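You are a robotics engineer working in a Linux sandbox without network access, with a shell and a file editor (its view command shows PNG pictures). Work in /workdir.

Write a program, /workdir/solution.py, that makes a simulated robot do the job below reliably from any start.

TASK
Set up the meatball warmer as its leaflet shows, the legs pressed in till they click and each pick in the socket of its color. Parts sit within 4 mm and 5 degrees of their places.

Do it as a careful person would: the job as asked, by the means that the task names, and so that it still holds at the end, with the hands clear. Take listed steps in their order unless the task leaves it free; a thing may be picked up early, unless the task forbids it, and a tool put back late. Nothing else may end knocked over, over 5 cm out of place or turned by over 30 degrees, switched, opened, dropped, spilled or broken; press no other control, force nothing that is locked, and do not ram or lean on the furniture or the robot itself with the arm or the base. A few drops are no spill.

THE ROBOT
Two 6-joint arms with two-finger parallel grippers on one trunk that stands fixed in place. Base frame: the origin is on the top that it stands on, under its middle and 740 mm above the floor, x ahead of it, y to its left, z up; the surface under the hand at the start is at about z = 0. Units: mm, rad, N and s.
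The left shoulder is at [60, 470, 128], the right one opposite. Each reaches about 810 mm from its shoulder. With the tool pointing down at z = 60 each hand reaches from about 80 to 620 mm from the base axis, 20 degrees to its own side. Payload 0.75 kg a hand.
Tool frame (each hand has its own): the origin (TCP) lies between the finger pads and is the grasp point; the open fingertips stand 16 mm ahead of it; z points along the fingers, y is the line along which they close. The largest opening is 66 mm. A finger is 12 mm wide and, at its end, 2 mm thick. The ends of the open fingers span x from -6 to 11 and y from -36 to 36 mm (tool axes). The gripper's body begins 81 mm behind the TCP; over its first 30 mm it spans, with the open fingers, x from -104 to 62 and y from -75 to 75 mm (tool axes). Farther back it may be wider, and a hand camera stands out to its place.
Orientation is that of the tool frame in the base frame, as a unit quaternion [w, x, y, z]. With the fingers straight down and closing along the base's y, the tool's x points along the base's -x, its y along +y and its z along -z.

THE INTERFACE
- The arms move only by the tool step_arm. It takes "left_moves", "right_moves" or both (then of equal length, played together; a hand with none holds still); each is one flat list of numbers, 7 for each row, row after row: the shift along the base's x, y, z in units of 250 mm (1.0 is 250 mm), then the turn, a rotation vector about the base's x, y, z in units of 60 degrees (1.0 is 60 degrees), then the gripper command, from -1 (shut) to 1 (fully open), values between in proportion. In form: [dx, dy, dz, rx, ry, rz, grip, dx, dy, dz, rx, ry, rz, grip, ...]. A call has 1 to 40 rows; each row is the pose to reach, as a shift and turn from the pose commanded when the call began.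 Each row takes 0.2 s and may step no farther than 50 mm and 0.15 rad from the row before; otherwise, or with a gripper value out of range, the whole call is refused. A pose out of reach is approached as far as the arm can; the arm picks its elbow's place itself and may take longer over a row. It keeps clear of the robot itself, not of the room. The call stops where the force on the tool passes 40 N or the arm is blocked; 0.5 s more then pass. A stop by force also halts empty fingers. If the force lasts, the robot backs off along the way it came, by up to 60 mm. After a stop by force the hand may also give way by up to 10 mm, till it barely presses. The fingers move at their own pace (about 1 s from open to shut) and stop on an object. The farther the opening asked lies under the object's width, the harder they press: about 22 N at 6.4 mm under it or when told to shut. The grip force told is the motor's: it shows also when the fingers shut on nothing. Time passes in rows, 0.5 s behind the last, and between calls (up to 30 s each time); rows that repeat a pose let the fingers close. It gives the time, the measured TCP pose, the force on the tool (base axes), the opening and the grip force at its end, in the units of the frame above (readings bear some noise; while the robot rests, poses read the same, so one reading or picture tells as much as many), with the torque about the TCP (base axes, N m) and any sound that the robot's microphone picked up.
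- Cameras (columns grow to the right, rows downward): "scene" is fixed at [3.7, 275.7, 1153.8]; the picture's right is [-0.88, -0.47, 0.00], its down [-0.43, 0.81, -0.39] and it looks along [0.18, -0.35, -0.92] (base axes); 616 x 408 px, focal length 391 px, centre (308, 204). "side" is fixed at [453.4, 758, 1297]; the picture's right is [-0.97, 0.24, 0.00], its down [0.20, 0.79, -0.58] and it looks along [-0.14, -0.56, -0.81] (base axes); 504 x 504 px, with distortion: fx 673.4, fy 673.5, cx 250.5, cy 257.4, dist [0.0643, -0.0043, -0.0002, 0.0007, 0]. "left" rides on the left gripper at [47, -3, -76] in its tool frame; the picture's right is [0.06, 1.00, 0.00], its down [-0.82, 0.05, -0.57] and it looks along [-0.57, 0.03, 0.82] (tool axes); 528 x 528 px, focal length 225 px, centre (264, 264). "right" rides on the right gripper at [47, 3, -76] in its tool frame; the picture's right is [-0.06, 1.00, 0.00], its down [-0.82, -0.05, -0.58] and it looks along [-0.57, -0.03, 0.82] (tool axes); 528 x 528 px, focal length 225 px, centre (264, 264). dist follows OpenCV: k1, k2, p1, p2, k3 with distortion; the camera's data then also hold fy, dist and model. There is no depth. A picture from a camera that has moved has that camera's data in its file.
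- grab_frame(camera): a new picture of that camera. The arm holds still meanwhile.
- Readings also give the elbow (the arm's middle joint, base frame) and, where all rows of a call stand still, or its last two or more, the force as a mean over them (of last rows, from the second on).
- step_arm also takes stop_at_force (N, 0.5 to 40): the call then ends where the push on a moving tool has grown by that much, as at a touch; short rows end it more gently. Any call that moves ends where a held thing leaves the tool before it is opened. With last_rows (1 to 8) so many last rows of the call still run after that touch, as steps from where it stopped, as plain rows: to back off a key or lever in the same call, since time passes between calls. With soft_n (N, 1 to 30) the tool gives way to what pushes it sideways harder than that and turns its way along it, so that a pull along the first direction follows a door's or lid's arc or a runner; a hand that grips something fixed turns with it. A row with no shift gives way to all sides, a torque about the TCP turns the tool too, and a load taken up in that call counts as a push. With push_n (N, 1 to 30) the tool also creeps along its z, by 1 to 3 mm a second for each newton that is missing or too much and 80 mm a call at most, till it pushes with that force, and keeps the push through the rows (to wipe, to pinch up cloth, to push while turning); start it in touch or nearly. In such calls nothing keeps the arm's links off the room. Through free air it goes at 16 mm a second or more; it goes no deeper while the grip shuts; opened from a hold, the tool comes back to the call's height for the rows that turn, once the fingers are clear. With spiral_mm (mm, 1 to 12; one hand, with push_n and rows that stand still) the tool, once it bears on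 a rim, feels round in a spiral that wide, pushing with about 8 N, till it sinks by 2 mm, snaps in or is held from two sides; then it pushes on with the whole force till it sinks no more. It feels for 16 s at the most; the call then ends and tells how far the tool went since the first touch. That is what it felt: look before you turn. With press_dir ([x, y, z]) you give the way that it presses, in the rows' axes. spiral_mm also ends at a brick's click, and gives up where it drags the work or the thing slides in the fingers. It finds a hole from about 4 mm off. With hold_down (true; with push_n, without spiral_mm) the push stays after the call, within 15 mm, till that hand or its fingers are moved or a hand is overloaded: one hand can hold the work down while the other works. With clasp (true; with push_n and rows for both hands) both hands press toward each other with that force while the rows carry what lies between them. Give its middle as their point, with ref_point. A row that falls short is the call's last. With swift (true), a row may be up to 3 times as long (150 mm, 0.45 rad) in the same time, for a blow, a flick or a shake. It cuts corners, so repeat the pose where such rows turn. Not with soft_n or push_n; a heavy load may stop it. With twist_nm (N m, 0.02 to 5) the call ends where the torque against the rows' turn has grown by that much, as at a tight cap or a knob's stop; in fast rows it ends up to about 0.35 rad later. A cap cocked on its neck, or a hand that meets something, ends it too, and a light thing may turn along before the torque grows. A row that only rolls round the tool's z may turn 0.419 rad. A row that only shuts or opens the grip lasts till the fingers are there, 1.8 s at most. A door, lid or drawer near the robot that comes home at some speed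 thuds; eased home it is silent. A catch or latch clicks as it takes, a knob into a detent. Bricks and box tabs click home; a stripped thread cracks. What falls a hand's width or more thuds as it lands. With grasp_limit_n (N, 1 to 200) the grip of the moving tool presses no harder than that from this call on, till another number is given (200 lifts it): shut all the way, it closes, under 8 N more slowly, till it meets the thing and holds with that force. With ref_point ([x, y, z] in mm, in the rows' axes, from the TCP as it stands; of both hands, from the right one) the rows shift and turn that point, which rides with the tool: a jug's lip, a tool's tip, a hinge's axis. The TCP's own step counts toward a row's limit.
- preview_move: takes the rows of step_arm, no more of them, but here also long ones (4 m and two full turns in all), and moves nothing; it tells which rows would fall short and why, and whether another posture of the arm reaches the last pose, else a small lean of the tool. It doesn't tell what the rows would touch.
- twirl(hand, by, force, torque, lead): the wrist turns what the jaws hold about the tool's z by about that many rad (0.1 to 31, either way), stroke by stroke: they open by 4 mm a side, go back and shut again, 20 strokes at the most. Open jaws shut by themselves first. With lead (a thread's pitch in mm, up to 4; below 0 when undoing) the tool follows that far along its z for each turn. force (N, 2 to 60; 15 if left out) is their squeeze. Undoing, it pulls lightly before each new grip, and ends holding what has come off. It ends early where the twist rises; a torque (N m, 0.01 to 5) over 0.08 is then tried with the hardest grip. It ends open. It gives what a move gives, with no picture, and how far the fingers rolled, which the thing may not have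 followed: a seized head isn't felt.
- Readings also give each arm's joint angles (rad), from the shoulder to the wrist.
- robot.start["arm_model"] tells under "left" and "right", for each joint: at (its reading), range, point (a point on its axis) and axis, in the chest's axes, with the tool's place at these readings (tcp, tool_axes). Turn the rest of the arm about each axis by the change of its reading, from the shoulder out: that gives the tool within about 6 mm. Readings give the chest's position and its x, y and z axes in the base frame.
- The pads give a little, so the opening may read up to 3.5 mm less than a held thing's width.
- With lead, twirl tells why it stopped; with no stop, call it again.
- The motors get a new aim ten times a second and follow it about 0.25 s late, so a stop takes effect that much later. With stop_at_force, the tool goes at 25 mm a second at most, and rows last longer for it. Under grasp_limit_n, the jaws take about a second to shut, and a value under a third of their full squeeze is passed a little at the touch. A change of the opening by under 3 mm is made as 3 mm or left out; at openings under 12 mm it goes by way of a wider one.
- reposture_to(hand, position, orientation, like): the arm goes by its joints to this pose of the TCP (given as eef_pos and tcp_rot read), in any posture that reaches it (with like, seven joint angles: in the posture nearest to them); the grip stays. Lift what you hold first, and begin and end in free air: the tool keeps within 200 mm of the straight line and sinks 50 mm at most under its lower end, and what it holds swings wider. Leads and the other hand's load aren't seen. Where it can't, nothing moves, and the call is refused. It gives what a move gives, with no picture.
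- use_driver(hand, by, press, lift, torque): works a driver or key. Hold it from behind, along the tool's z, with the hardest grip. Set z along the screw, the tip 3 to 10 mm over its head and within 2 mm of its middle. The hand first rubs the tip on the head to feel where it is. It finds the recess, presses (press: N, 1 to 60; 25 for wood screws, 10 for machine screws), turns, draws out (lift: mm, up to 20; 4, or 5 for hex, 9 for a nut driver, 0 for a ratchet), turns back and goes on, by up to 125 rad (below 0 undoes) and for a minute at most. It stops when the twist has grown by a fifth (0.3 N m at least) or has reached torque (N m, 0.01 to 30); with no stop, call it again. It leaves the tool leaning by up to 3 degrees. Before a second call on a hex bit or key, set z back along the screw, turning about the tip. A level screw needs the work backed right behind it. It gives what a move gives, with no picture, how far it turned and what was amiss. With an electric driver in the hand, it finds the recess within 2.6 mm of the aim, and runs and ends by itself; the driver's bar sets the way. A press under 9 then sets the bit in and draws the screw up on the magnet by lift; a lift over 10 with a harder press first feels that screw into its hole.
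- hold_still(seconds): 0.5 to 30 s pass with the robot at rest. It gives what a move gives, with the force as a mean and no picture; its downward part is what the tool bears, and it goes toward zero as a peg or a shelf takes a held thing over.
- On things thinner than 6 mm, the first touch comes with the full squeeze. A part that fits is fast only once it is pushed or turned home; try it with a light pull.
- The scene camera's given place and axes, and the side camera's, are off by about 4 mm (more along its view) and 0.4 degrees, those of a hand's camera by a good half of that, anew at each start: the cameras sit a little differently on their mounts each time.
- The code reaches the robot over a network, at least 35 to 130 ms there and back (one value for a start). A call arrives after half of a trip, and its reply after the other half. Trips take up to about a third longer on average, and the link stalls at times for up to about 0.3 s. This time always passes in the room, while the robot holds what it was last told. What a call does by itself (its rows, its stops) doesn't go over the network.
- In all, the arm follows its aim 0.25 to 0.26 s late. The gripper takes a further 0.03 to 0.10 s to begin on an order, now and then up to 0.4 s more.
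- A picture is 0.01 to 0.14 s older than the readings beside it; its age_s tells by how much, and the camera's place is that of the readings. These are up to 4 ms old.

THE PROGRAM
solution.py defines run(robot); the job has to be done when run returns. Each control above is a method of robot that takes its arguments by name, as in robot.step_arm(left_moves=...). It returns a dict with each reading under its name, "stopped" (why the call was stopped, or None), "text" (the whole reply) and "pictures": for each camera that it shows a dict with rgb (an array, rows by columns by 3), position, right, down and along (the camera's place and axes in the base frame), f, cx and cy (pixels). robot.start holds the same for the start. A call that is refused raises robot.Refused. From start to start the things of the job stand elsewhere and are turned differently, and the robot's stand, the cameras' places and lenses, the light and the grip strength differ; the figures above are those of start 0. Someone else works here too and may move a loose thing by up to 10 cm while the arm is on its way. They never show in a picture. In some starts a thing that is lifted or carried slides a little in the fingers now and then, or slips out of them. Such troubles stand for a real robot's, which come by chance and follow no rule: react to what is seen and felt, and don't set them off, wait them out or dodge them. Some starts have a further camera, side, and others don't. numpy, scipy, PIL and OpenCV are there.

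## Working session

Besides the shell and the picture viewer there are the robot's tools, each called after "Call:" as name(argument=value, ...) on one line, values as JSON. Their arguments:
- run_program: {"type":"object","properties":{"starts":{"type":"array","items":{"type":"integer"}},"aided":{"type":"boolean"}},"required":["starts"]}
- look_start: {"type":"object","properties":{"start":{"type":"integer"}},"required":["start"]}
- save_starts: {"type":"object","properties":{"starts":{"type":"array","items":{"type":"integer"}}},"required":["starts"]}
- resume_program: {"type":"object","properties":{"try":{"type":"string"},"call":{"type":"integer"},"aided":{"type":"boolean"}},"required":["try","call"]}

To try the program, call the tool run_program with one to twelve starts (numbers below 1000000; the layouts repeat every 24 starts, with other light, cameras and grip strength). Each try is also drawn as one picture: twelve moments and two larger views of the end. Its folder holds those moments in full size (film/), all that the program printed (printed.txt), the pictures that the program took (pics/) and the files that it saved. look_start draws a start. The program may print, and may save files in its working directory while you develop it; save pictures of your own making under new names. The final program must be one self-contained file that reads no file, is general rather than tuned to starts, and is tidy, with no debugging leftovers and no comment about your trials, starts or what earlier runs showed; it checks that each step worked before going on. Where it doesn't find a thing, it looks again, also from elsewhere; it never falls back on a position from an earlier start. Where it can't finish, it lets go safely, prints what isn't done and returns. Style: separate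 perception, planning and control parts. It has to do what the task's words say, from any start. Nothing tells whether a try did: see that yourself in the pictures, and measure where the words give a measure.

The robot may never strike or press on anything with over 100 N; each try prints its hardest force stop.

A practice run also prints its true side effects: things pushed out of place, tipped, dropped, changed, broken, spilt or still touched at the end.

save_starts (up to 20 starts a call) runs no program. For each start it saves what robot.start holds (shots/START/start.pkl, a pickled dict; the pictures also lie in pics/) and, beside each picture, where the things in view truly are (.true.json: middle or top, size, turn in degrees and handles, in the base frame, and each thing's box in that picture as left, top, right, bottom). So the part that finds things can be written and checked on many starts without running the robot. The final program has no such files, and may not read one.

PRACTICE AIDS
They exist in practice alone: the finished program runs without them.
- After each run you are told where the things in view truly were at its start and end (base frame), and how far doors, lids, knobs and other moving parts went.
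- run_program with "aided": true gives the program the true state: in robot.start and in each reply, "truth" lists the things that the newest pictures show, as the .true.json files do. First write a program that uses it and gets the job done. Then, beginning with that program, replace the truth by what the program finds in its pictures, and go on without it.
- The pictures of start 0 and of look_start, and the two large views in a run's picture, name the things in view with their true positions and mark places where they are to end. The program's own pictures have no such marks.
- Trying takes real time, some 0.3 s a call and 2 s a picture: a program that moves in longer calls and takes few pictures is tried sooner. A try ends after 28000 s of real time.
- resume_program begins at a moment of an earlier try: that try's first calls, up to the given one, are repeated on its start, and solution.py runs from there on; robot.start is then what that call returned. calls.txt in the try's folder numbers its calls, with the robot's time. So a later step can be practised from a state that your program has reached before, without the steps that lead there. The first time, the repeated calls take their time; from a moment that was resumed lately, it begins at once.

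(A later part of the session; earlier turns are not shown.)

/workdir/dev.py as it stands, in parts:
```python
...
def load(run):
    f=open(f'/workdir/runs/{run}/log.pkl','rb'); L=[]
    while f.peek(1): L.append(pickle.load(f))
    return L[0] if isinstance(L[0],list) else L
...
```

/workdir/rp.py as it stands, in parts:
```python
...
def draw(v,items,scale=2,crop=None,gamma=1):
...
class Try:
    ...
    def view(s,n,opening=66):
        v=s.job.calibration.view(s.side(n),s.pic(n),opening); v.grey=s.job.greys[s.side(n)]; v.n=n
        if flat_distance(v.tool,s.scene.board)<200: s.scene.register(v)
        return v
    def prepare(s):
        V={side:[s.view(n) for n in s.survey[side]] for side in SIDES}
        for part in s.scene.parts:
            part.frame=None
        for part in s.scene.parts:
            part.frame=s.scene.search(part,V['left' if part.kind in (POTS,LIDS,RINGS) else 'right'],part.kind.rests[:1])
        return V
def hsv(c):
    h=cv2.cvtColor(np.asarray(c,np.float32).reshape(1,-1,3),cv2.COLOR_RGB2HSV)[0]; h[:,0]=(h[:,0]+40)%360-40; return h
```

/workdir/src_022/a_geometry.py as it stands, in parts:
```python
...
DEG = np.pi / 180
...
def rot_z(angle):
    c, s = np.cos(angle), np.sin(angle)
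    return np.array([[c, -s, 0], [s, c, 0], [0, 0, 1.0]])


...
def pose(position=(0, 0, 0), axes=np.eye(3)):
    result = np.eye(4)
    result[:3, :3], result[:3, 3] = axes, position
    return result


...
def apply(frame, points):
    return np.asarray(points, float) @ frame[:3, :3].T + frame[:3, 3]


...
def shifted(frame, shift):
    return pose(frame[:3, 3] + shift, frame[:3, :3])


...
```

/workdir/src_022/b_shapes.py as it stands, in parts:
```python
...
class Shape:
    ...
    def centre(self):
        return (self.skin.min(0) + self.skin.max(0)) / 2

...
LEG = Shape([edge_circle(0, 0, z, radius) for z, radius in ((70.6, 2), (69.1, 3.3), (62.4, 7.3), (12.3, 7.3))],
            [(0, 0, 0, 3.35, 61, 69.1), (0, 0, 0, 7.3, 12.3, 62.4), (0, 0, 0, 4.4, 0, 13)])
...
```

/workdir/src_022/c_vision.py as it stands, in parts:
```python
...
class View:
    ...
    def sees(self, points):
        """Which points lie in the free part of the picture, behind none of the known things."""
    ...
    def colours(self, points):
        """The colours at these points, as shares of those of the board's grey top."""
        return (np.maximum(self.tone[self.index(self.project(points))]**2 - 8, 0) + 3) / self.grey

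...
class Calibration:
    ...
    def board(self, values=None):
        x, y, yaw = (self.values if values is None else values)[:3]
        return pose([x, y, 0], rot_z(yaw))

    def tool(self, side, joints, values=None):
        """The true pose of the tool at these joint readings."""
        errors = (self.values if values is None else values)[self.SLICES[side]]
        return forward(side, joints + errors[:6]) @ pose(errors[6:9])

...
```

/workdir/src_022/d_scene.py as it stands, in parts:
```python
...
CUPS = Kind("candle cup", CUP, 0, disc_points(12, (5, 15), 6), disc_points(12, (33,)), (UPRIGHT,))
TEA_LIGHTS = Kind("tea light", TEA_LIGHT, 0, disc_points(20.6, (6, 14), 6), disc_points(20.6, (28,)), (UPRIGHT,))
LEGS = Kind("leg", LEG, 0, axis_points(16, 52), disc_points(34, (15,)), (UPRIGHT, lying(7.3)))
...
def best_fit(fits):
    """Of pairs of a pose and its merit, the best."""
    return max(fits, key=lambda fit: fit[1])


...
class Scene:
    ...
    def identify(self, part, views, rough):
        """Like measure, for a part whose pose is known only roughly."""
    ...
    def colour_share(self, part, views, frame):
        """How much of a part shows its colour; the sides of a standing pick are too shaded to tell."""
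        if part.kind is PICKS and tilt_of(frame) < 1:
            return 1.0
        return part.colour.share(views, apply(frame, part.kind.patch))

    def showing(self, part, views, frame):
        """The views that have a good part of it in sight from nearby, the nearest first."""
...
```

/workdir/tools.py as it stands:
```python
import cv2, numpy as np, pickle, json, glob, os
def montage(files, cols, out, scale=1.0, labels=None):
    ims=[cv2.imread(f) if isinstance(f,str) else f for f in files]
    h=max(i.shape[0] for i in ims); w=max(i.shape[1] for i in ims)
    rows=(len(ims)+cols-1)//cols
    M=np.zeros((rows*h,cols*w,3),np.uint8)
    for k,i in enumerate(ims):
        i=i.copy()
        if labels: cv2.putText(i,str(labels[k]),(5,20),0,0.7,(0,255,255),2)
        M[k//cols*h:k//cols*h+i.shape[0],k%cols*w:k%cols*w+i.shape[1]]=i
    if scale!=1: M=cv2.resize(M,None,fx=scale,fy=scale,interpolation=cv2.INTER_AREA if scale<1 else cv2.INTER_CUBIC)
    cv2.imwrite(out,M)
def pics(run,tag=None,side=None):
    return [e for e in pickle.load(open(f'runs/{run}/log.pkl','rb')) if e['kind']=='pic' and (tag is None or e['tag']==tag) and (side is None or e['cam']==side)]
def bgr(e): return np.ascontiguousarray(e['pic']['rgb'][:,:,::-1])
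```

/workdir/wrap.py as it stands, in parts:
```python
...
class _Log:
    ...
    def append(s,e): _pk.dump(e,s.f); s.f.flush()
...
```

```bash
cd /workdir && cat > tmp/a1.py <<'E'
import sys; sys.path.insert(0,'/workdir')
from rp import *
T=Try('022s2035'); V=T.prepare(); S=T.scene
legs=[p for p in S.parts if p.kind is LEGS]
for p in S.parts:
    if p.kind in (CUPS,TEA_LIGHTS,LEGS): p.frame=None
leg=legs[0]
vs=[T.view(n) for n in (498,501,504,507)]
rest=LEGS.rests[1]
best=[]
for yaw in (-79,101,11,-169):
    f=pose([302,-407,10],rot_z(yaw*DEG))@shifted(rest,-apply(rest,LEG.centre)*[1,1,0])
    fr,m=S.identify(leg,vs[:2],f); print(yaw,m,fr[:3,3],fr[:3,2],S.colour_share(leg,vs[:2],fr),S.colour_share(leg,vs[2:],fr)); best.append((fr,m))
fr,m=best_fit(best)
for v in vs: print(v.n,v.grey,hsv(v.colours(apply(fr,LEGS.patch))).T)
montage([draw(v,[(LEG,fr)],3,360) for v in vs],4,'tmp/m.png',1,[str(v.n) for v in vs])
E
python3 tmp/a1.py
```

```text
-79 0.12832849527654075 [ 278.6  -389.28   17.3 ] [ 0.76 -0.65  0.  ] 0.3950617283950617 0.4444444444444444
101 0.22196007297828277 [ 329.12 -433.02   17.3 ] [-0.96  0.28 -0.  ] 0.3950617283950617 0.49382716049382713
11 0.7015704319574615 [ 258.32 -415.54   17.3 ] [ 0.98  0.19 -0.  ] 0.0 0.04938271604938271
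-169 0.5537394688421913 [ 331.85 -401.49   17.3 ] [-0.98 -0.19 -0.  ] 0.0 0.04938271604938271
498 [93.38 90.74 85.19] [[221.34 221.05 221.3  221.57 222.6  215.69 219.87 221.5  220.82]
 [  0.09   0.08   0.08   0.08   0.08   0.06   0.08   0.08   0.08]
 [  3.02   3.01   3.02   3.01   3.     2.94   3.     3.     3.  ]]
501 [93.38 90.74 85.19] [[309.38 -32.29   1.27  17.31   7.38 246.08   7.12   8.1  262.43]
 [  0.01   0.01   0.03   0.03   0.02   0.02   0.01   0.02   0.02]
 [  1.8    1.82   1.61   1.6    1.59   2.15   1.79   1.63   2.04]]
504 [93.38 90.74 85.19] [[219.14 219.91 222.73 218.39 218.52 220.25 219.8  222.72 218.11]
 [  0.06   0.06   0.06   0.06   0.06   0.06   0.06   0.05   0.07]
 [  2.93   2.9    2.9    2.94   2.93   2.9    2.9    2.74   2.94]]
507 [93.38 90.74 85.19] [[  8.53 286.35  29.77   9.46  16.65  16.65   3.56  27.76 -18.1 ]
 [  0.03   0.01   0.06   0.03   0.05   0.05   0.02   0.05   0.03]
 [  1.5    1.85   1.09   1.35   1.24   1.17   1.6    1.26   1.62]]
```

View /workdir/tmp/m.png

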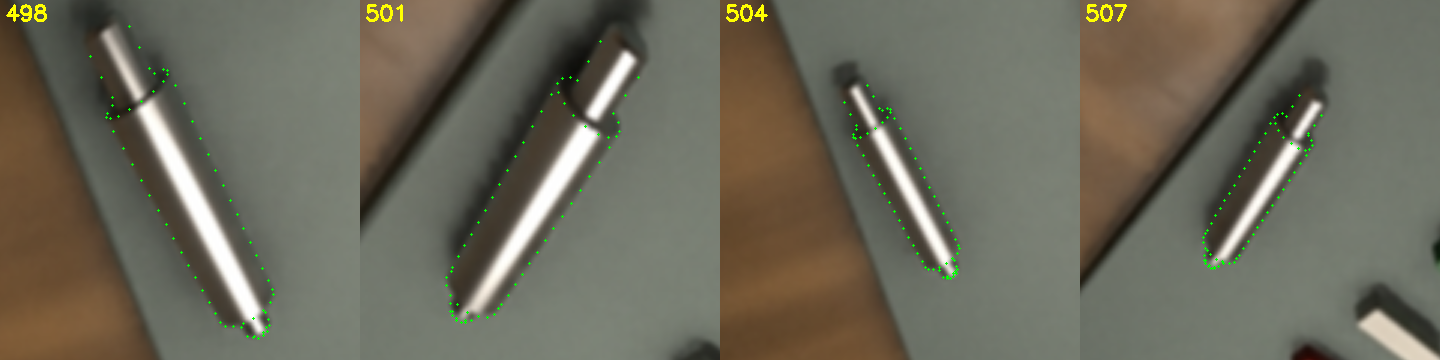

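```bash
cd /workdir && cat runs/022_start2030/printed.txt | cut -c1-260; grep -n -i "stopp" runs/022_start2030/calls.txt | cut -c1-300; head -3 runs/022_start2030/calls.txt | cut -c1-200; ls runs | wc -l; ls shots | tr '\n' ' '
```

```text
Trying again, as the right arm was stopped (stopped in row 4 (right hand): the force on the tool passed its limit at 40 N (the readings are from after the stop); the commanded pose is now the measured one).
Trying again, as the right arm was stopped (stopped in row 4 (right hand): the force on the tool passed its limit at 40 N (the readings are from after the stop); the commanded pose is now the measured one).
The warmer is set up.
1 0.1 s grab_frame
2 0.9 s preview_move
3 2.0 s step_arm
106
0 1 10 11 12 13 14 15 16 17 18 19 2 20 2030 2031 2035 21 22 23 3 4 5 6 7 8 9 
```

Call:
save_starts(starts=[3000,3001,3002,3003,3004,3005,3006,3007,3008,3009,3010,3011,3012,3013,3014,3015,3016,3017,3018,3019])

```text
shots/3000: start.pkl, pics/000_scene.true.json, pics/000_right.true.json, pics/000_left.true.json, pics/000_side.true.json
shots/3001: start.pkl, pics/000_scene.true.json, pics/000_right.true.json, pics/000_left.true.json, pics/000_side.true.json
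shots/3002: start.pkl, pics/000_scene.true.json, pics/000_right.true.json, pics/000_left.true.json, pics/000_side.true.json
shots/3003: start.pkl, pics/000_scene.true.json, pics/000_right.true.json, pics/000_left.true.json, pics/000_side.true.json
shots/3004: start.pkl, pics/000_scene.true.json, pics/000_right.true.json, pics/000_left.true.json, pics/000_side.true.json
shots/3005: start.pkl, pics/000_scene.true.json, pics/000_right.true.json, pics/000_left.true.json, pics/000_side.true.json
shots/3006: start.pkl, pics/000_scene.true.json, pics/000_right.true.json, pics/000_left.true.json, pics/000_side.true.json
shots/3007: start.pkl, pics/000_scene.true.json, pics/000_right.true.json, pics/000_left.true.json, pics/000_side.true.json
shots/3008: start.pkl, pics/000_scene.true.json, pics/000_right.true.json, pics/000_left.true.json, pics/000_side.true.json
shots/3009: start.pkl, pics/000_scene.true.json, pics/000_right.true.json, pics/000_left.true.json, pics/000_side.true.json
shots/3010: start.pkl, pics/000_scene.true.json, pics/000_right.true.json, pics/000_left.true.json, pics/000_side.true.json
shots/3011: start.pkl, pics/000_scene.true.json, pics/000_right.true.json, pics/000_left.true.json, pics/000_side.true.json
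shots/3012: start.pkl, pics/000_scene.true.json, pics/000_right.true.json, pics/000_left.true.json, pics/000_side.true.json
shots/3013: start.pkl, pics/000_scene.true.json, pics/000_right.true.json, pics/000_left.true.json, pics/000_side.true.json
shots/3014: start.pkl, pics/000_scene.true.json, pics/000_right.true.json, pics/000_left.true.json, pics/000_side.true.json
shots/3015: start.pkl, pics/000_scene.true.json, pics/000_right.true.json, pics/000_left.true.json, pics/000_side.true.json
shots/3016: start.pkl, pics/000_scene.true.json, pics/000_right.true.json, pics/000_left.true.json, pics/000_side.true.json
shots/3017: start.pkl, pics/000_scene.true.json, pics/000_right.true.json, pics/000_left.true.json, pics/000_side.true.json
shots/3018: start.pkl, pics/000_scene.true.json, pics/000_right.true.json, pics/000_left.true.json, pics/000_side.true.json
shots/3019: start.pkl, pics/000_scene.true.json, pics/000_right.true.json, pics/000_left.true.json, pics/000_side.true.json
```

```bash
cd /workdir; ls runs/022_start2030; ls runs/022_start2030/film; cat tmp/strip.py; python3 - <<'E'
import re
L=[l.split() for l in open('/workdir/runs/022_start2030/calls.txt')]
import glob,os
pics=sorted(int(os.path.basename(f).split('_')[0]) for f in glob.glob('/workdir/runs/022_start2030/pics/*.png') if '/000_' not in f)
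print(len(L),len(pics),sum(l[3]=='grab_frame' for l in L)); print(set(' '.join(l[3:]) for l in L))
print(pics)
E
```

```text
calls.txt
film
film.png
pics
printed.txt
solution.py
00_0s.png
01_44s.png
02_84s.png
03_168s.png
04_265s.png
05_403s.png
06_558s.png
07_772s.png
08_952s.png
09_1184s.png
10_1393s.png
11_1646s.png
import sys,glob,cv2,numpy as np
run,side,a,b=sys.argv[1],sys.argv[2],int(sys.argv[3]),int(sys.argv[4]); S=int(sys.argv[5]) if len(sys.argv)>5 else 160
fs=[f for f in sorted(glob.glob(f'/workdir/runs/{run}/pics/*{side}.png'),key=lambda f:int(f.split('/')[-1].split('_')[0]))][a:b]
ims=[]
for f in fs:
    im=cv2.resize(cv2.imread(f),(S,S),interpolation=cv2.INTER_AREA); im=np.clip(im*1.5,0,255).astype(np.uint8)
    cv2.putText(im,f.split('/')[-1][:-4].split('_')[0],(2,12),0,.45,(0,255,255),1); ims.append(im)
n=1280//S
while len(ims)%n: ims.append(ims[0]*0)
cv2.imwrite('/workdir/tmp/strip.png',np.vstack([np.hstack(ims[i:i+n]) for i in range(0,len(ims),n)])); print(len(fs))
1086 191 191
{'grab_frame', 'preview_move', 'step_arm'}
[1, 7, 10, 13, 17, 21, 24, 28, 35, 39, 42, 46, 49, 53, 56, 63, 67, 70, 74, 77, 80, 84, 90, 93, 97, 100, 103, 107, 110, 114, 117, 121, 131, 136, 158, 161, 165, 168, 171, 181, 186, 199, 202, 206, 209, 212, 222, 225, 238, 242, 245, 248, 252, 261, 264, 278, 281, 285, 288, 291, 301, 304, 317, 320, 323, 348, 351, 355, 364, 367, 387, 390, 393, 414, 418, 421, 430, 435, 451, 454, 457, 477, 480, 483, 493, 496, 499, 513, 516, 519, 522, 525, 535, 539, 542, 561, 564, 567, 571, 574, 583, 586, 589, 607, 610, 616, 619, 622, 632, 636, 639, 658, 662, 667, 676, 680, 683, 703, 706, 711, 714, 718, 727, 731, 734, 746, 749, 765, 768, 771, 780, 786, 789, 801, 804, 809, 819, 823, 826, 850, 853, 858, 862, 865, 874, 878, 881, 891, 894, 908, 911, 914, 923, 928, 931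, 944, 947, 952, 961, 965, 968, 989, 992, 997, 1000, 1003, 1012, 1016, 1019, 1037, 1040, 1043, 1046, 1049, 1058, 1062, 1065, 1084, 1088, 1091, 1094, 1097, 1106, 1110, 1113, 1129, 1132, 1135, 1138, 1144, 1147]
```

```bash
cd /workdir && python3 - <<'E'
import glob,os
L=[l.split() for l in open('/workdir/runs/022_start2030/calls.txt')]
fs=sorted((f for f in glob.glob('/workdir/runs/022_start2030/pics/*.png') if '/000_' not in f),key=lambda f:int(os.path.basename(f).split('_')[0]))
k=0;s='';out=[]
for l in L:
    if l[3]=='grab_frame': out.append(s+' '+os.path.basename(fs[k])[:-4].replace('_right','R').replace('_left','L')+f'[{l[0]}]'*(k%10==0)); k+=1; s=''
    else: s+='.' if l[3]=='step_arm' else 'p'
print(' '.join(out[28:125]))
E
python3 tmp/strip.py 022_start2030 right 36 76 160
```

```text
p. 110R p. 114R p. 117R[99] p. 121R ........ 131R p.. 136R ................p. 158R p. 161R p. 165R p. 168R p. 171R ........ 181R p.. 186R[159] .........p. 199R p. 202R p. 206R p. 209R p. 212R ........ 222R p. 225R .........p. 238R p. 242R p. 245R[213] p. 248R p. 252R ........ 261R p. 264R ..........p. 278R p. 281R p. 285R p. 288R p. 291R ........ 301R[265] p. 304R .........p. 317R p. 320R p. 323R .....................p. 348R p. 351R p. 355R ........ 364R p. 367R ................p. 387R[347] p. 390R p. 393R .................p. 414R p. 418R p. 421R ........ 430R p.. 435R .............p. 451R p. 454R p. 457R[414] ..............p.p. 477L p. 480L p. 483L ........ 493L p. 496L p. 499L ..........p. 513L p. 516L p. 519L p. 522L[476] p. 525L ......... 535L p. 539L p. 542L ................p. 561L p. 564L p. 567L p. 571L p. 574L ........ 583L[535] p. 586L p. 589L ..............p. 607L p. 610L p..p. 616R p. 619R p. 622R ........ 632R p.. 636R p. 639R[589] ................p. 658R p. 662R p.p. 667L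 ........ 676L p.. 680L p. 683L ................p. 703L p. 706L p.p. 711R p. 714R[662] p. 718R ........ 727R p.. 731R p. 734R
40
```

View /workdir/tmp/strip.png

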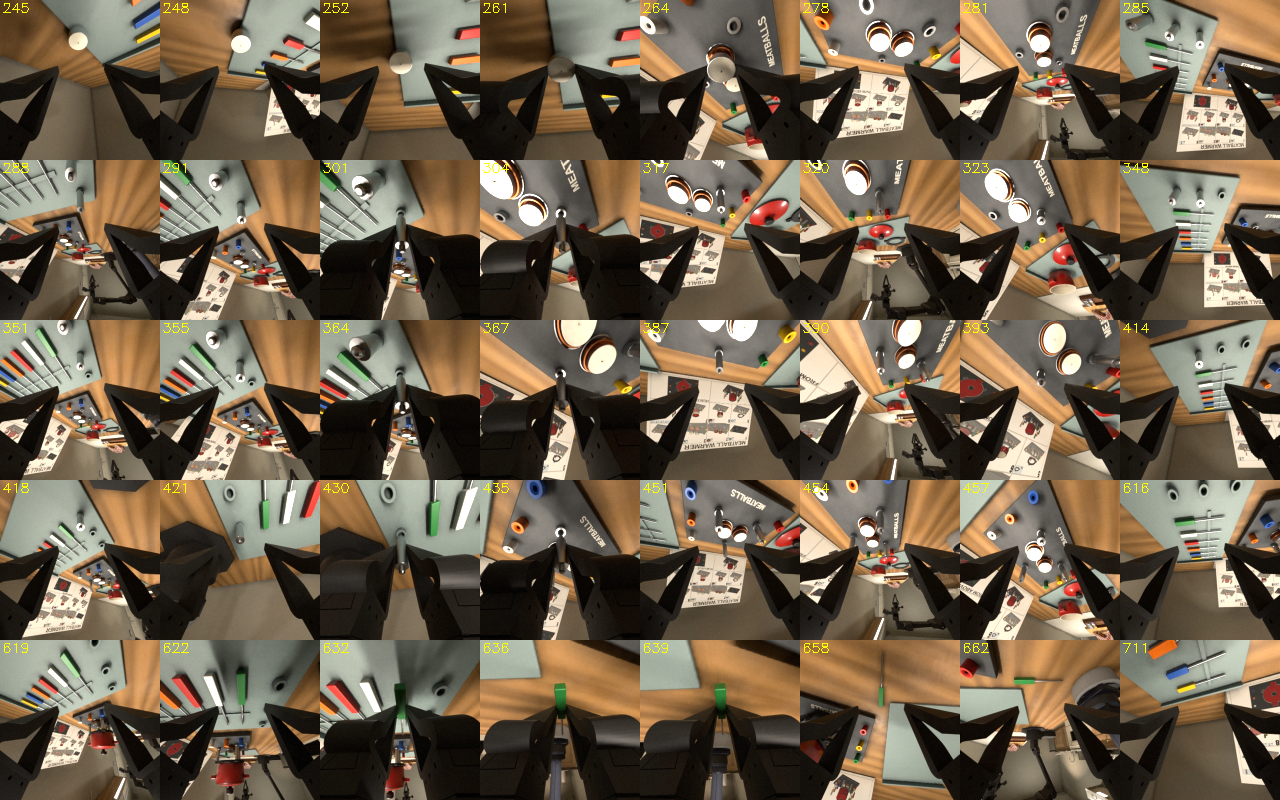

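```bash
cd /workdir && cat > tmp/seq.py <<'E'
import glob,os,sys
r=sys.argv[1]
L=[l.split() for l in open(f'/workdir/runs/{r}/calls.txt')]
fs=sorted((f for f in glob.glob(f'/workdir/runs/{r}/pics/*.png') if '/000_' not in f),key=lambda f:int(os.path.basename(f).split('_')[0]))
k=0;s='';out=[]
for l in L:
    if l[3]=='grab_frame': out.append(s+' '+os.path.basename(fs[k])[:-4].replace('_right','R').replace('_left','L')+f'[{l[0]}]'*(k%10==0)); k+=1; s=''
    else: s+='.' if l[3]=='step_arm' else 'p'
import re
print(re.sub(r'\.{4,}',lambda m:f'({len(m.group())})',' '.join(out[int(sys.argv[2]):int(sys.argv[3])])).replace(' p. ',' '))
E
python3 tmp/seq.py 022_start2030 0 29;  python3 tmp/seq.py 022_start2030 124 200
```

```text
 001_scene[1] p.p. 007L 010L 013L 017L 021L 024L 028L p.p. 035R 039R 042R[35] 046R 049R 053R 056R p.p. 063L 067L 070L 074L 077L 080L[67] 084L p.p. 090R 093R 097R 100R 103R 107R 110R
p. 734R (7)p.. 746R 749R (13)p. 765R 768R 771R (8) 780R[726] p... 786R 789R (9)p. 801R 804R p.p. 809L (8) 819L p.. 823L 826L (21)p. 850L 853L[797] p.p. 858R 862R 865R (8) 874R p.. 878R 881R (5)p.. 891R 894R (11)p. 908R 911R[853] 914R (8) 923R p.. 928R 931R (10)p. 944R 947R p.p. 952L (8) 961L p.. 965L 968L[909] (17)p. 989L 992L p.p. 997R 1000R 1003R (8) 1012R p.. 1016R 1019R (14)p. 1037R 1040R[979] 1043R 1046R 1049R (8) 1058R p.. 1062R 1065R (16)p. 1084R 1088R 1091R 1094R[1032] 1097R (8) 1106R p.. 1110R 1113R (13)p. 1129R 1132R 1135R 1138R p.p. 1144L 1147L[1084]
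```

```bash
cd /workdir && python3 - <<'E'
import cv2,numpy as np
ns=[718,727,731,734,746,749,765,771,865,874,878,881,891,894,908,914]
ims=[]
for n in ns:
    im=cv2.resize(cv2.imread(f'/workdir/runs/022_start2030/pics/{n}_right.png'),(300,300),interpolation=cv2.INTER_AREA); im=np.clip(im*1.5,0,255).astype(np.uint8)
    cv2.putText(im,str(n),(2,14),0,.5,(0,255,255),1); ims.append(im)
cv2.imwrite('tmp/strip.png',np.vstack([np.hstack(ims[i:i+4]) for i in range(0,16,4)]))
E
cat > tmp/a1.py <<'E'
import sys; sys.path.insert(0,'/workdir')
from rp import *
T=Try('022s2030'); print(T.scene.board[:3,3],[t[:3,3] for t in T.scene.trays])
for n in [718,727,731,734,746,749,765,771,780,786,789,865,874,878,881,891,894,908,914,923,928,931]:
    v=T.view(n); print(n,v.tool[:3,3].round(),v.tool[:3,2],v.tool[:3,0],np.round(v.joints,2))
E
python3 tmp/a1.py
```

```text
[ 334.71 -100.96    0.  ] [array([322.04, 235.46,  -0.01]), array([ 340.87, -399.34,   -0.14])]
718 [ 467. -414.   53.] [ 0.01  0.69 -0.73] [0.02 0.73 0.69] [-0.19  0.41  1.81  0.81  1.21  1.03]
727 [ 466. -413.   42.] [ 0.02  0.7  -0.71] [0.02 0.71 0.7 ] [-0.2   0.43  1.83  0.84  1.19  0.99]
731 [132.  11.  71.] [-0.64 -0.29 -0.72] [-0.66 -0.29  0.7 ] [1.22 0.93 0.79 0.57 1.94 0.91]
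734 [136.   9.  34.] [-0.72 -0.32 -0.61] [-0.56 -0.24  0.79] [1.19 1.07 0.71 0.66 2.   0.9 ]
746 [ 466. -412.   98.] [ 0.04  0.78 -0.63] [0.01 0.63 0.78] [-0.23  0.35  1.81  0.91  1.33  1.02]
749 [ 465. -411.   56.] [ 0.03  0.69 -0.72] [0.02 0.72 0.7 ] [-0.19  0.39  1.84  0.83  1.2   1.02]
765 [ 430. -364.  138.] [ 0.48 -0.13 -0.87] [-0.83  0.25 -0.5 ] [ 0.46 -0.1   2.09 -0.47  0.79  1.05]
771 [ 468. -406.   59.] [ 0.02  0.34 -0.94] [-0.06 -0.94 -0.34] [-0.01  0.3   1.8   0.41  1.05 -1.68]
780 [ 469. -403.   47.] [ 0.01  0.35 -0.94] [-0.05 -0.93 -0.35] [-0.    0.33  1.8   0.43  1.03 -1.71]
786 [176.  37.  77.] [-0.33 -0.06 -0.94] [ 0.92  0.2  -0.34] [ 1.24  0.78  0.9   0.3   1.62 -2.09]
789 [178.  34.  39.] [-0.34 -0.08 -0.94] [ 0.92  0.2  -0.35] [ 1.23  0.82  0.97  0.3   1.54 -2.13]
865 [ 348. -411.   55.] [ 0.02  0.69 -0.72] [0.02 0.72 0.69] [-0.26  0.1   2.3   0.84  1.12  0.85]
874 [ 347. -408.   42.] [ 0.02  0.7  -0.71] [0.02 0.71 0.7 ] [-0.26  0.14  2.31  0.87  1.09  0.8 ]
878 [127.  10.  70.] [-0.63 -0.29 -0.72] [-0.65 -0.3   0.7 ] [1.23 0.92 0.81 0.57 1.93 0.9 ]
881 [132.   9.  37.] [-0.73 -0.33 -0.59] [-0.54 -0.24  0.8 ] [1.2  1.08 0.7  0.68 2.02 0.9 ]
891 [ 347. -410.   99.] [ 0.03  0.8  -0.6 ] [-0.   0.6  0.8] [-0.33  0.06  2.26  0.91  1.31  0.82]
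894 [ 348. -408.   53.] [ 0.03  0.68 -0.73] [0.02 0.73 0.68] [-0.25  0.09  2.31  0.85  1.09  0.85]
908 [ 309. -365.  137.] [ 0.49 -0.09 -0.87] [-0.85  0.18 -0.5 ] [ 0.69 -0.47  2.43 -0.5   0.89  1.18]
914 [ 347. -408.   54.] [ 0.02  0.61 -0.79] [0.02 0.79 0.61] [-0.2   0.05  2.3   0.77  1.05  0.96]
923 [ 345. -405.   43.] [ 0.01  0.63 -0.78] [0.02 0.78 0.63] [-0.2   0.09  2.31  0.79  1.03  0.91]
928 [149.   6.  71.] [-0.55 -0.29 -0.78] [-0.69 -0.35  0.63] [1.22 0.9  0.81 0.47 1.92 0.83]
931 [149.   6.  35.] [-0.55 -0.29 -0.78] [-0.7  -0.36  0.62] [1.22 0.93 0.87 0.45 1.83 0.79]
```

View /workdir/tmp/strip.png

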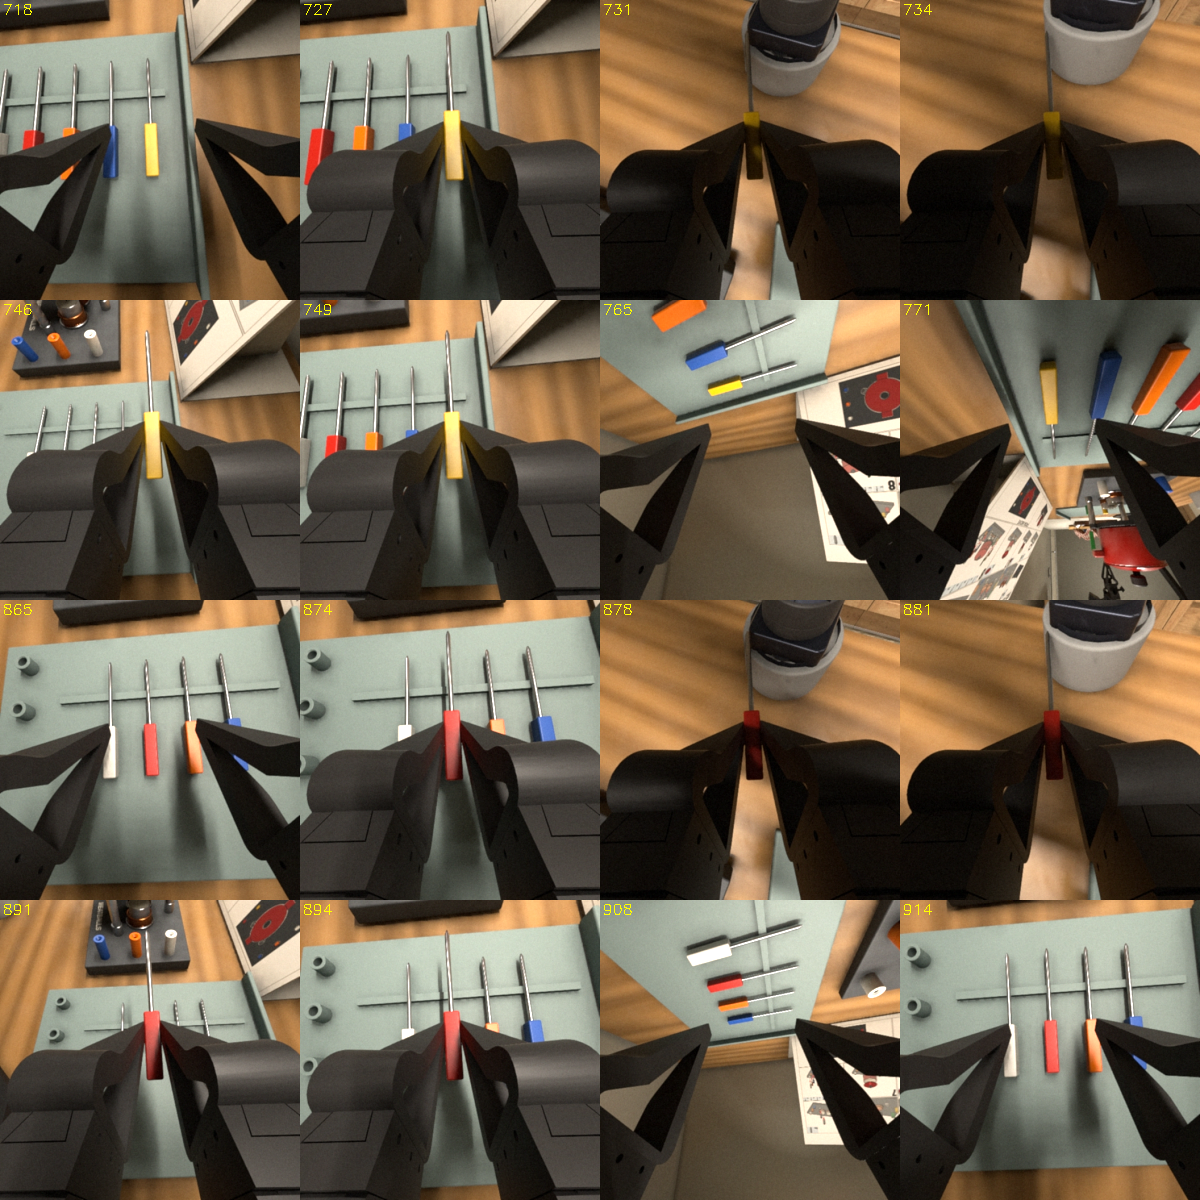

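Call:
save_starts(starts=[3020,3021,3022,3023,3024,3025,3026,3027,3028,3029,3030,3031,3032,3033,3034,3035,3036,3037,3038,3039])

```text
shots/3020: start.pkl, pics/000_scene.true.json, pics/000_right.true.json, pics/000_left.true.json, pics/000_side.true.json
shots/3021: start.pkl, pics/000_scene.true.json, pics/000_right.true.json, pics/000_left.true.json, pics/000_side.true.json
shots/3022: start.pkl, pics/000_scene.true.json, pics/000_right.true.json, pics/000_left.true.json, pics/000_side.true.json
shots/3023: start.pkl, pics/000_scene.true.json, pics/000_right.true.json, pics/000_left.true.json, pics/000_side.true.json
shots/3024: start.pkl, pics/000_scene.true.json, pics/000_right.true.json, pics/000_left.true.json, pics/000_side.true.json
shots/3025: start.pkl, pics/000_scene.true.json, pics/000_right.true.json, pics/000_left.true.json, pics/000_side.true.json
shots/3026: start.pkl, pics/000_scene.true.json, pics/000_right.true.json, pics/000_left.true.json, pics/000_side.true.json
shots/3027: start.pkl, pics/000_scene.true.json, pics/000_right.true.json, pics/000_left.true.json, pics/000_side.true.json
shots/3028: start.pkl, pics/000_scene.true.json, pics/000_right.true.json, pics/000_left.true.json, pics/000_side.true.json
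shots/3029: start.pkl, pics/000_scene.true.json, pics/000_right.true.json, pics/000_left.true.json, pics/000_side.true.json
shots/3030: start.pkl, pics/000_scene.true.json, pics/000_right.true.json, pics/000_left.true.json, pics/000_side.true.json
shots/3031: start.pkl, pics/000_scene.true.json, pics/000_right.true.json, pics/000_left.true.json, pics/000_side.true.json
shots/3032: start.pkl, pics/000_scene.true.json, pics/000_right.true.json, pics/000_left.true.json, pics/000_side.true.json
shots/3033: start.pkl, pics/000_scene.true.json, pics/000_right.true.json, pics/000_left.true.json, pics/000_side.true.json
shots/3034: start.pkl, pics/000_scene.true.json, pics/000_right.true.json, pics/000_left.true.json, pics/000_side.true.json
shots/3035: start.pkl, pics/000_scene.true.json, pics/000_right.true.json, pics/000_left.true.json, pics/000_side.true.json
shots/3036: start.pkl, pics/000_scene.true.json, pics/000_right.true.json, pics/000_left.true.json, pics/000_side.true.json
shots/3037: start.pkl, pics/000_scene.true.json, pics/000_right.true.json, pics/000_left.true.json, pics/000_side.true.json
shots/3038: start.pkl, pics/000_scene.true.json, pics/000_right.true.json, pics/000_left.true.json, pics/000_side.true.json
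shots/3039: start.pkl, pics/000_scene.true.json, pics/000_right.true.json, pics/000_left.true.json, pics/000_side.true.json
```

Call:
save_starts(starts=[3040,3041,3042,3043,3044,3045,3046,3047,3048,3049,3050,3051,3052,3053,3054,3055,3056,3057,3058,3059])

```text
shots/3040: start.pkl, pics/000_scene.true.json, pics/000_right.true.json, pics/000_left.true.json, pics/000_side.true.json
shots/3041: start.pkl, pics/000_scene.true.json, pics/000_right.true.json, pics/000_left.true.json, pics/000_side.true.json
shots/3042: start.pkl, pics/000_scene.true.json, pics/000_right.true.json, pics/000_left.true.json, pics/000_side.true.json
shots/3043: start.pkl, pics/000_scene.true.json, pics/000_right.true.json, pics/000_left.true.json, pics/000_side.true.json
shots/3044: start.pkl, pics/000_scene.true.json, pics/000_right.true.json, pics/000_left.true.json, pics/000_side.true.json
shots/3045: start.pkl, pics/000_scene.true.json, pics/000_right.true.json, pics/000_left.true.json, pics/000_side.true.json
shots/3046: start.pkl, pics/000_scene.true.json, pics/000_right.true.json, pics/000_left.true.json, pics/000_side.true.json
shots/3047: start.pkl, pics/000_scene.true.json, pics/000_right.true.json, pics/000_left.true.json, pics/000_side.true.json
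shots/3048: start.pkl, pics/000_scene.true.json, pics/000_right.true.json, pics/000_left.true.json, pics/000_side.true.json
shots/3049: start.pkl, pics/000_scene.true.json, pics/000_right.true.json, pics/000_left.true.json, pics/000_side.true.json
shots/3050: start.pkl, pics/000_scene.true.json, pics/000_right.true.json, pics/000_left.true.json, pics/000_side.true.json
shots/3051: start.pkl, pics/000_scene.true.json, pics/000_right.true.json, pics/000_left.true.json, pics/000_side.true.json
shots/3052: start.pkl, pics/000_scene.true.json, pics/000_right.true.json, pics/000_left.true.json, pics/000_side.true.json
shots/3053: start.pkl, pics/000_scene.true.json, pics/000_right.true.json, pics/000_left.true.json, pics/000_side.true.json
shots/3054: start.pkl, pics/000_scene.true.json, pics/000_right.true.json, pics/000_left.true.json, pics/000_side.true.json
shots/3055: start.pkl, pics/000_scene.true.json, pics/000_right.true.json, pics/000_left.true.json, pics/000_side.true.json
shots/3056: start.pkl, pics/000_scene.true.json, pics/000_right.true.json, pics/000_left.true.json, pics/000_side.true.json
shots/3057: start.pkl, pics/000_scene.true.json, pics/000_right.true.json, pics/000_left.true.json, pics/000_side.true.json
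shots/3058: start.pkl, pics/000_scene.true.json, pics/000_right.true.json, pics/000_left.true.json, pics/000_side.true.json
shots/3059: start.pkl, pics/000_scene.true.json, pics/000_right.true.json, pics/000_left.true.json, pics/000_side.true.json
```

```bash
cd /workdir && python3 -c "
import json; d=json.load(open('shots/3000/pics/000_right.true.json')); print(str(d)[:700])"
```

```text
{'time_s': 0.0, 'things': [{'name': 'candle cup', 'centre': [122.0, -248.0, 7.0], 'size': [46.0, 46.0, 14.0], 'yaw': -115.0, 'tilt': 0, 'foot_top_z': [0.0, 14.0]}, {'name': 'tea light', 'centre': [393.0, -476.0, 21.0], 'size': [38.0, 38.0, 21.0], 'yaw': -21.0, 'tilt': 0, 'foot_top_z': [10.0, 31.0], 'box': [198, 173, 227, 203]}, {'name': 'candle cup', 'centre': [309.0, -440.0, 17.0], 'size': [46.0, 46.0, 14.0], 'yaw': 90.0, 'tilt': 0, 'foot_top_z': [10.0, 24.0], 'box': [210, 94, 249, 139]}, {'name': 'tea light', 'centre': [458.0, -472.0, 21.0], 'size': [38.0, 38.0, 21.0], 'yaw': -166.0, 'tilt': 0, 'foot_top_z': [10.0, 31.0], 'box': [209, 215, 235, 242]}, {'name': 'pot ring', 'centre': [239.0,
```

```bash
cd /workdir && cat > tmp/expo.py <<'E'
import cv2,numpy as np,glob
rows=[]
for d in sorted(glob.glob('/workdir/shots/[23]???')):
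    r=[int(d.split('/')[-1])]
    for side in ('right','left'):
        im=cv2.imread(f'{d}/pics/000_{side}.png')[:,:,::-1]; 
        a=im[20:230,130:400] if side=='right' else im[20:200,130:400]
        h=cv2.cvtColor(a,cv2.COLOR_RGB2HSV); m=(h[...,1]<70)&(h[...,2]>30)
        r+=list(np.median(a[m],axis=0)) if m.sum()>300 else [0,0,0]
        g=cv2.cvtColor(im,cv2.COLOR_RGB2GRAY).astype(np.float32)
        r+=[np.median(np.abs(g-cv2.medianBlur(g,5))[20:200,130:400].mean(1))]
    rows.append(r)
R=np.array(rows); np.set_printoptions(suppress=True,linewidth=200,precision=1)
for c,n in ((2,'right'),(6,'left')):
    o=np.argsort(R[:,c]); print(n); print(R[o[:5]]); print(R[o[-6:]]); print('median',np.median(R,axis=0))
c=R[:,1]/R[:,3]; o=np.argsort(c); print('cast',[(int(R[i,0]),round(c[i],2)) for i in list(o[:3])+list(o[-3:])])
print(R[:3])
E
python3 tmp/expo.py
```

```text
right
[[3058.    65.    72.    68.     2.1   96.   103.    98.     0.6]
 [3042.    89.    90.    79.     1.3  150.   142.   122.     1.2]
 [3051.    92.    94.    86.     1.5  109.   119.   113.     1.9]
 [3018.    99.    96.    83.     1.8   85.    77.    70.     1. ]
 [3015.    92.    97.    89.     0.9  114.   112.    96.     0.8]]
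[[3057.   133.   148.   143.     2.8  124.   133.   126.     1. ]
 [3025.   143.   150.   138.     1.9   96.   102.    88.     1.2]
 [3049.   154.   161.   146.     3.   128.   134.   121.     1.3]
 [3001.   160.   169.   156.     2.2  139.   146.   136.     0.9]
 [3003.   170.   171.   156.     1.5  135.   137.   129.     0.8]
 [2031.   172.   176.   168.     2.4  144.   143.   131.     1.4]]
median [3028.   113.   119.   107.     1.8  117.   123.   113.     1.1]
left
[[3021.   108.   112.   102.     2.    68.    63.    60.     1.5]
 [3040.   109.   108.    97.     1.7   71.    71.    62.     1.5]
 [3016.   110.   114.   102.     1.3   71.    73.    66.     0.6]
 [3007.    93.    98.    91.     1.1   80.    77.    71.     1.7]
 [3018.    99.    96.    83.     1.8   85.    77.    70.     1. ]]
[[3037.    98.   105.    99.     2.1  160.   147.   127.     1.5]
 [2030.   105.   110.   101.     1.4  161.   151.   135.     0.6]
 [3036.   115.   120.   109.     2.1  168.   157.   137.     0.7]
 [3014.   123.   132.   132.     2.1  169.   159.   146.     1.1]
 [3044.   122.   129.   125.     1.8  171.   162.   147.     0.8]
 [3045.   121.   121.   110.     1.   176.   164.   148.     2.2]]
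median [3028.   113.   119.   107.     1.8  117.   123.   113.     1.1]
cast [(3057, np.float64(0.93)), (3014, np.float64(0.93)), (3043, np.float64(0.93)), (3018, np.float64(1.19)), (3023, np.float64(1.21)), (3019, np.float64(1.23))]
[[2030.   105.   110.   101.     1.4  161.   151.   135.     0.6]
 [2031.   172.   176.   168.     2.4  144.   143.   131.     1.4]
 [2035.   113.   119.   108.     1.5   85.    86.    83.     1.5]]
```

```bash
cd /workdir && cat > tmp/a1.py <<'E'
import sys; sys.path.insert(0,'/workdir')
from rp import *
T=Try(sys.argv[1]); V=T.prepare(); S=T.scene
print(T.job.greys)
for p in S.parts:
    if p.frame is None: print(p,'None'); continue
    vs=S.showing(p,V['left']+V['right'],p.frame)[:4]
    pts=apply(p.frame,p.kind.patch)
    raw=np.vstack([(v.colours(pts)*v.grey)[v.sees(pts)] for v in vs]); h=np.vstack([hsv(v.colours(pts))[v.sees(pts)] for v in vs])
    print(f'{str(p):12}',p.centre.round(),round(S.colour_share(p,vs,p.frame),2),np.median(raw,0).round(),np.percentile(h,[10,50,90],axis=0).T.ravel())
E
python3 tmp/a1.py 022s2031
```

```text
{'left': array([112.29, 102.51,  96.86]), 'right': array([129.43, 123.1 , 119.99])}
pot          [413. 272.  44.] 0.76 [155. 132. 106.] [38.06 42.1  60.83  0.09  0.2   0.27  1.06  1.38  2.19]
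lid          [295. 169.  29.] 0.88 [194.  63.  52.] [2.61 3.62 4.72 0.37 0.69 0.8  1.54 1.73 1.96]
pot ring     [182. 326.  15.] 0.92 [73. 65. 60.] [ 6.8  24.19 40.37  0.04  0.05  0.08  0.5   0.65  0.75]
candle cup   [ 131. -272.    7.] 0.92 [142.  78.  43.] [21.3  22.02 22.95  0.66  0.67  0.69  0.79  1.1   1.4 ]
tea light    [ 396. -486.   20.] 0.68 [217. 196. 172.] [36.64 38.59 40.28  0.14  0.15  0.2   0.98  1.68  1.8 ]
candle cup   [ 322. -453.   17.] 0.59 [239. 152.  87.] [21.06 24.7  88.98  0.11  0.63  0.73  0.84  1.84  2.09]
tea light    [ 467. -463.   23.] 0.41 [257. 249. 222.] [42.55 73.09 99.68  0.07  0.09  0.11  1.78  2.02  2.09]
leg          [ 213. -363.   45.] 0.76 [ 98. 102.  96.] [ 31.1  154.85 167.15   0.03   0.07   0.1    0.71   0.83   1.26]
leg          [ 214. -254.   45.] 0.84 [101.  97.  91.] [ 26.35 144.75 175.44   0.05   0.07   0.11   0.75   0.8    1.31]
leg          [ 214. -308.   45.] 0.79 [ 99. 105.  99.] [ 47.96 124.6  168.37   0.03   0.06   0.1    0.69   0.85   1.64]
red pick     [ 349. -322.   16.] 0.71 [235.  76.  67.] [2.13 2.91 3.26 0.31 0.69 0.72 1.53 1.81 1.99]
orange pick  [ 389. -322.   18.] 0.47 [257. 151.  79.] [22.97 27.91 28.71  0.37  0.65  0.74  1.82  1.99  1.99]
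yellow pick  [ 468. -323.   16.] 0.71 [220. 187.  60.] [47.14 50.23 52.09  0.39  0.7   0.86  0.86  1.7   1.96]
green pick   [ 269. -321.   16.] 0.94 [101. 165. 101.] [124.1  125.95 127.93   0.22   0.41   0.54   1.22   1.34   1.73]
blue pick    [ 429. -323.   16.] 0.94 [106. 135. 206.] [220.28 221.66 225.63   0.32   0.52   0.62   1.49   1.71   1.79]
white pick   [ 310. -322.   16.] 0.91 [257. 257. 255.] [193.79 198.94 200.8    0.06   0.07   0.07   2.06   2.13   2.15]
```

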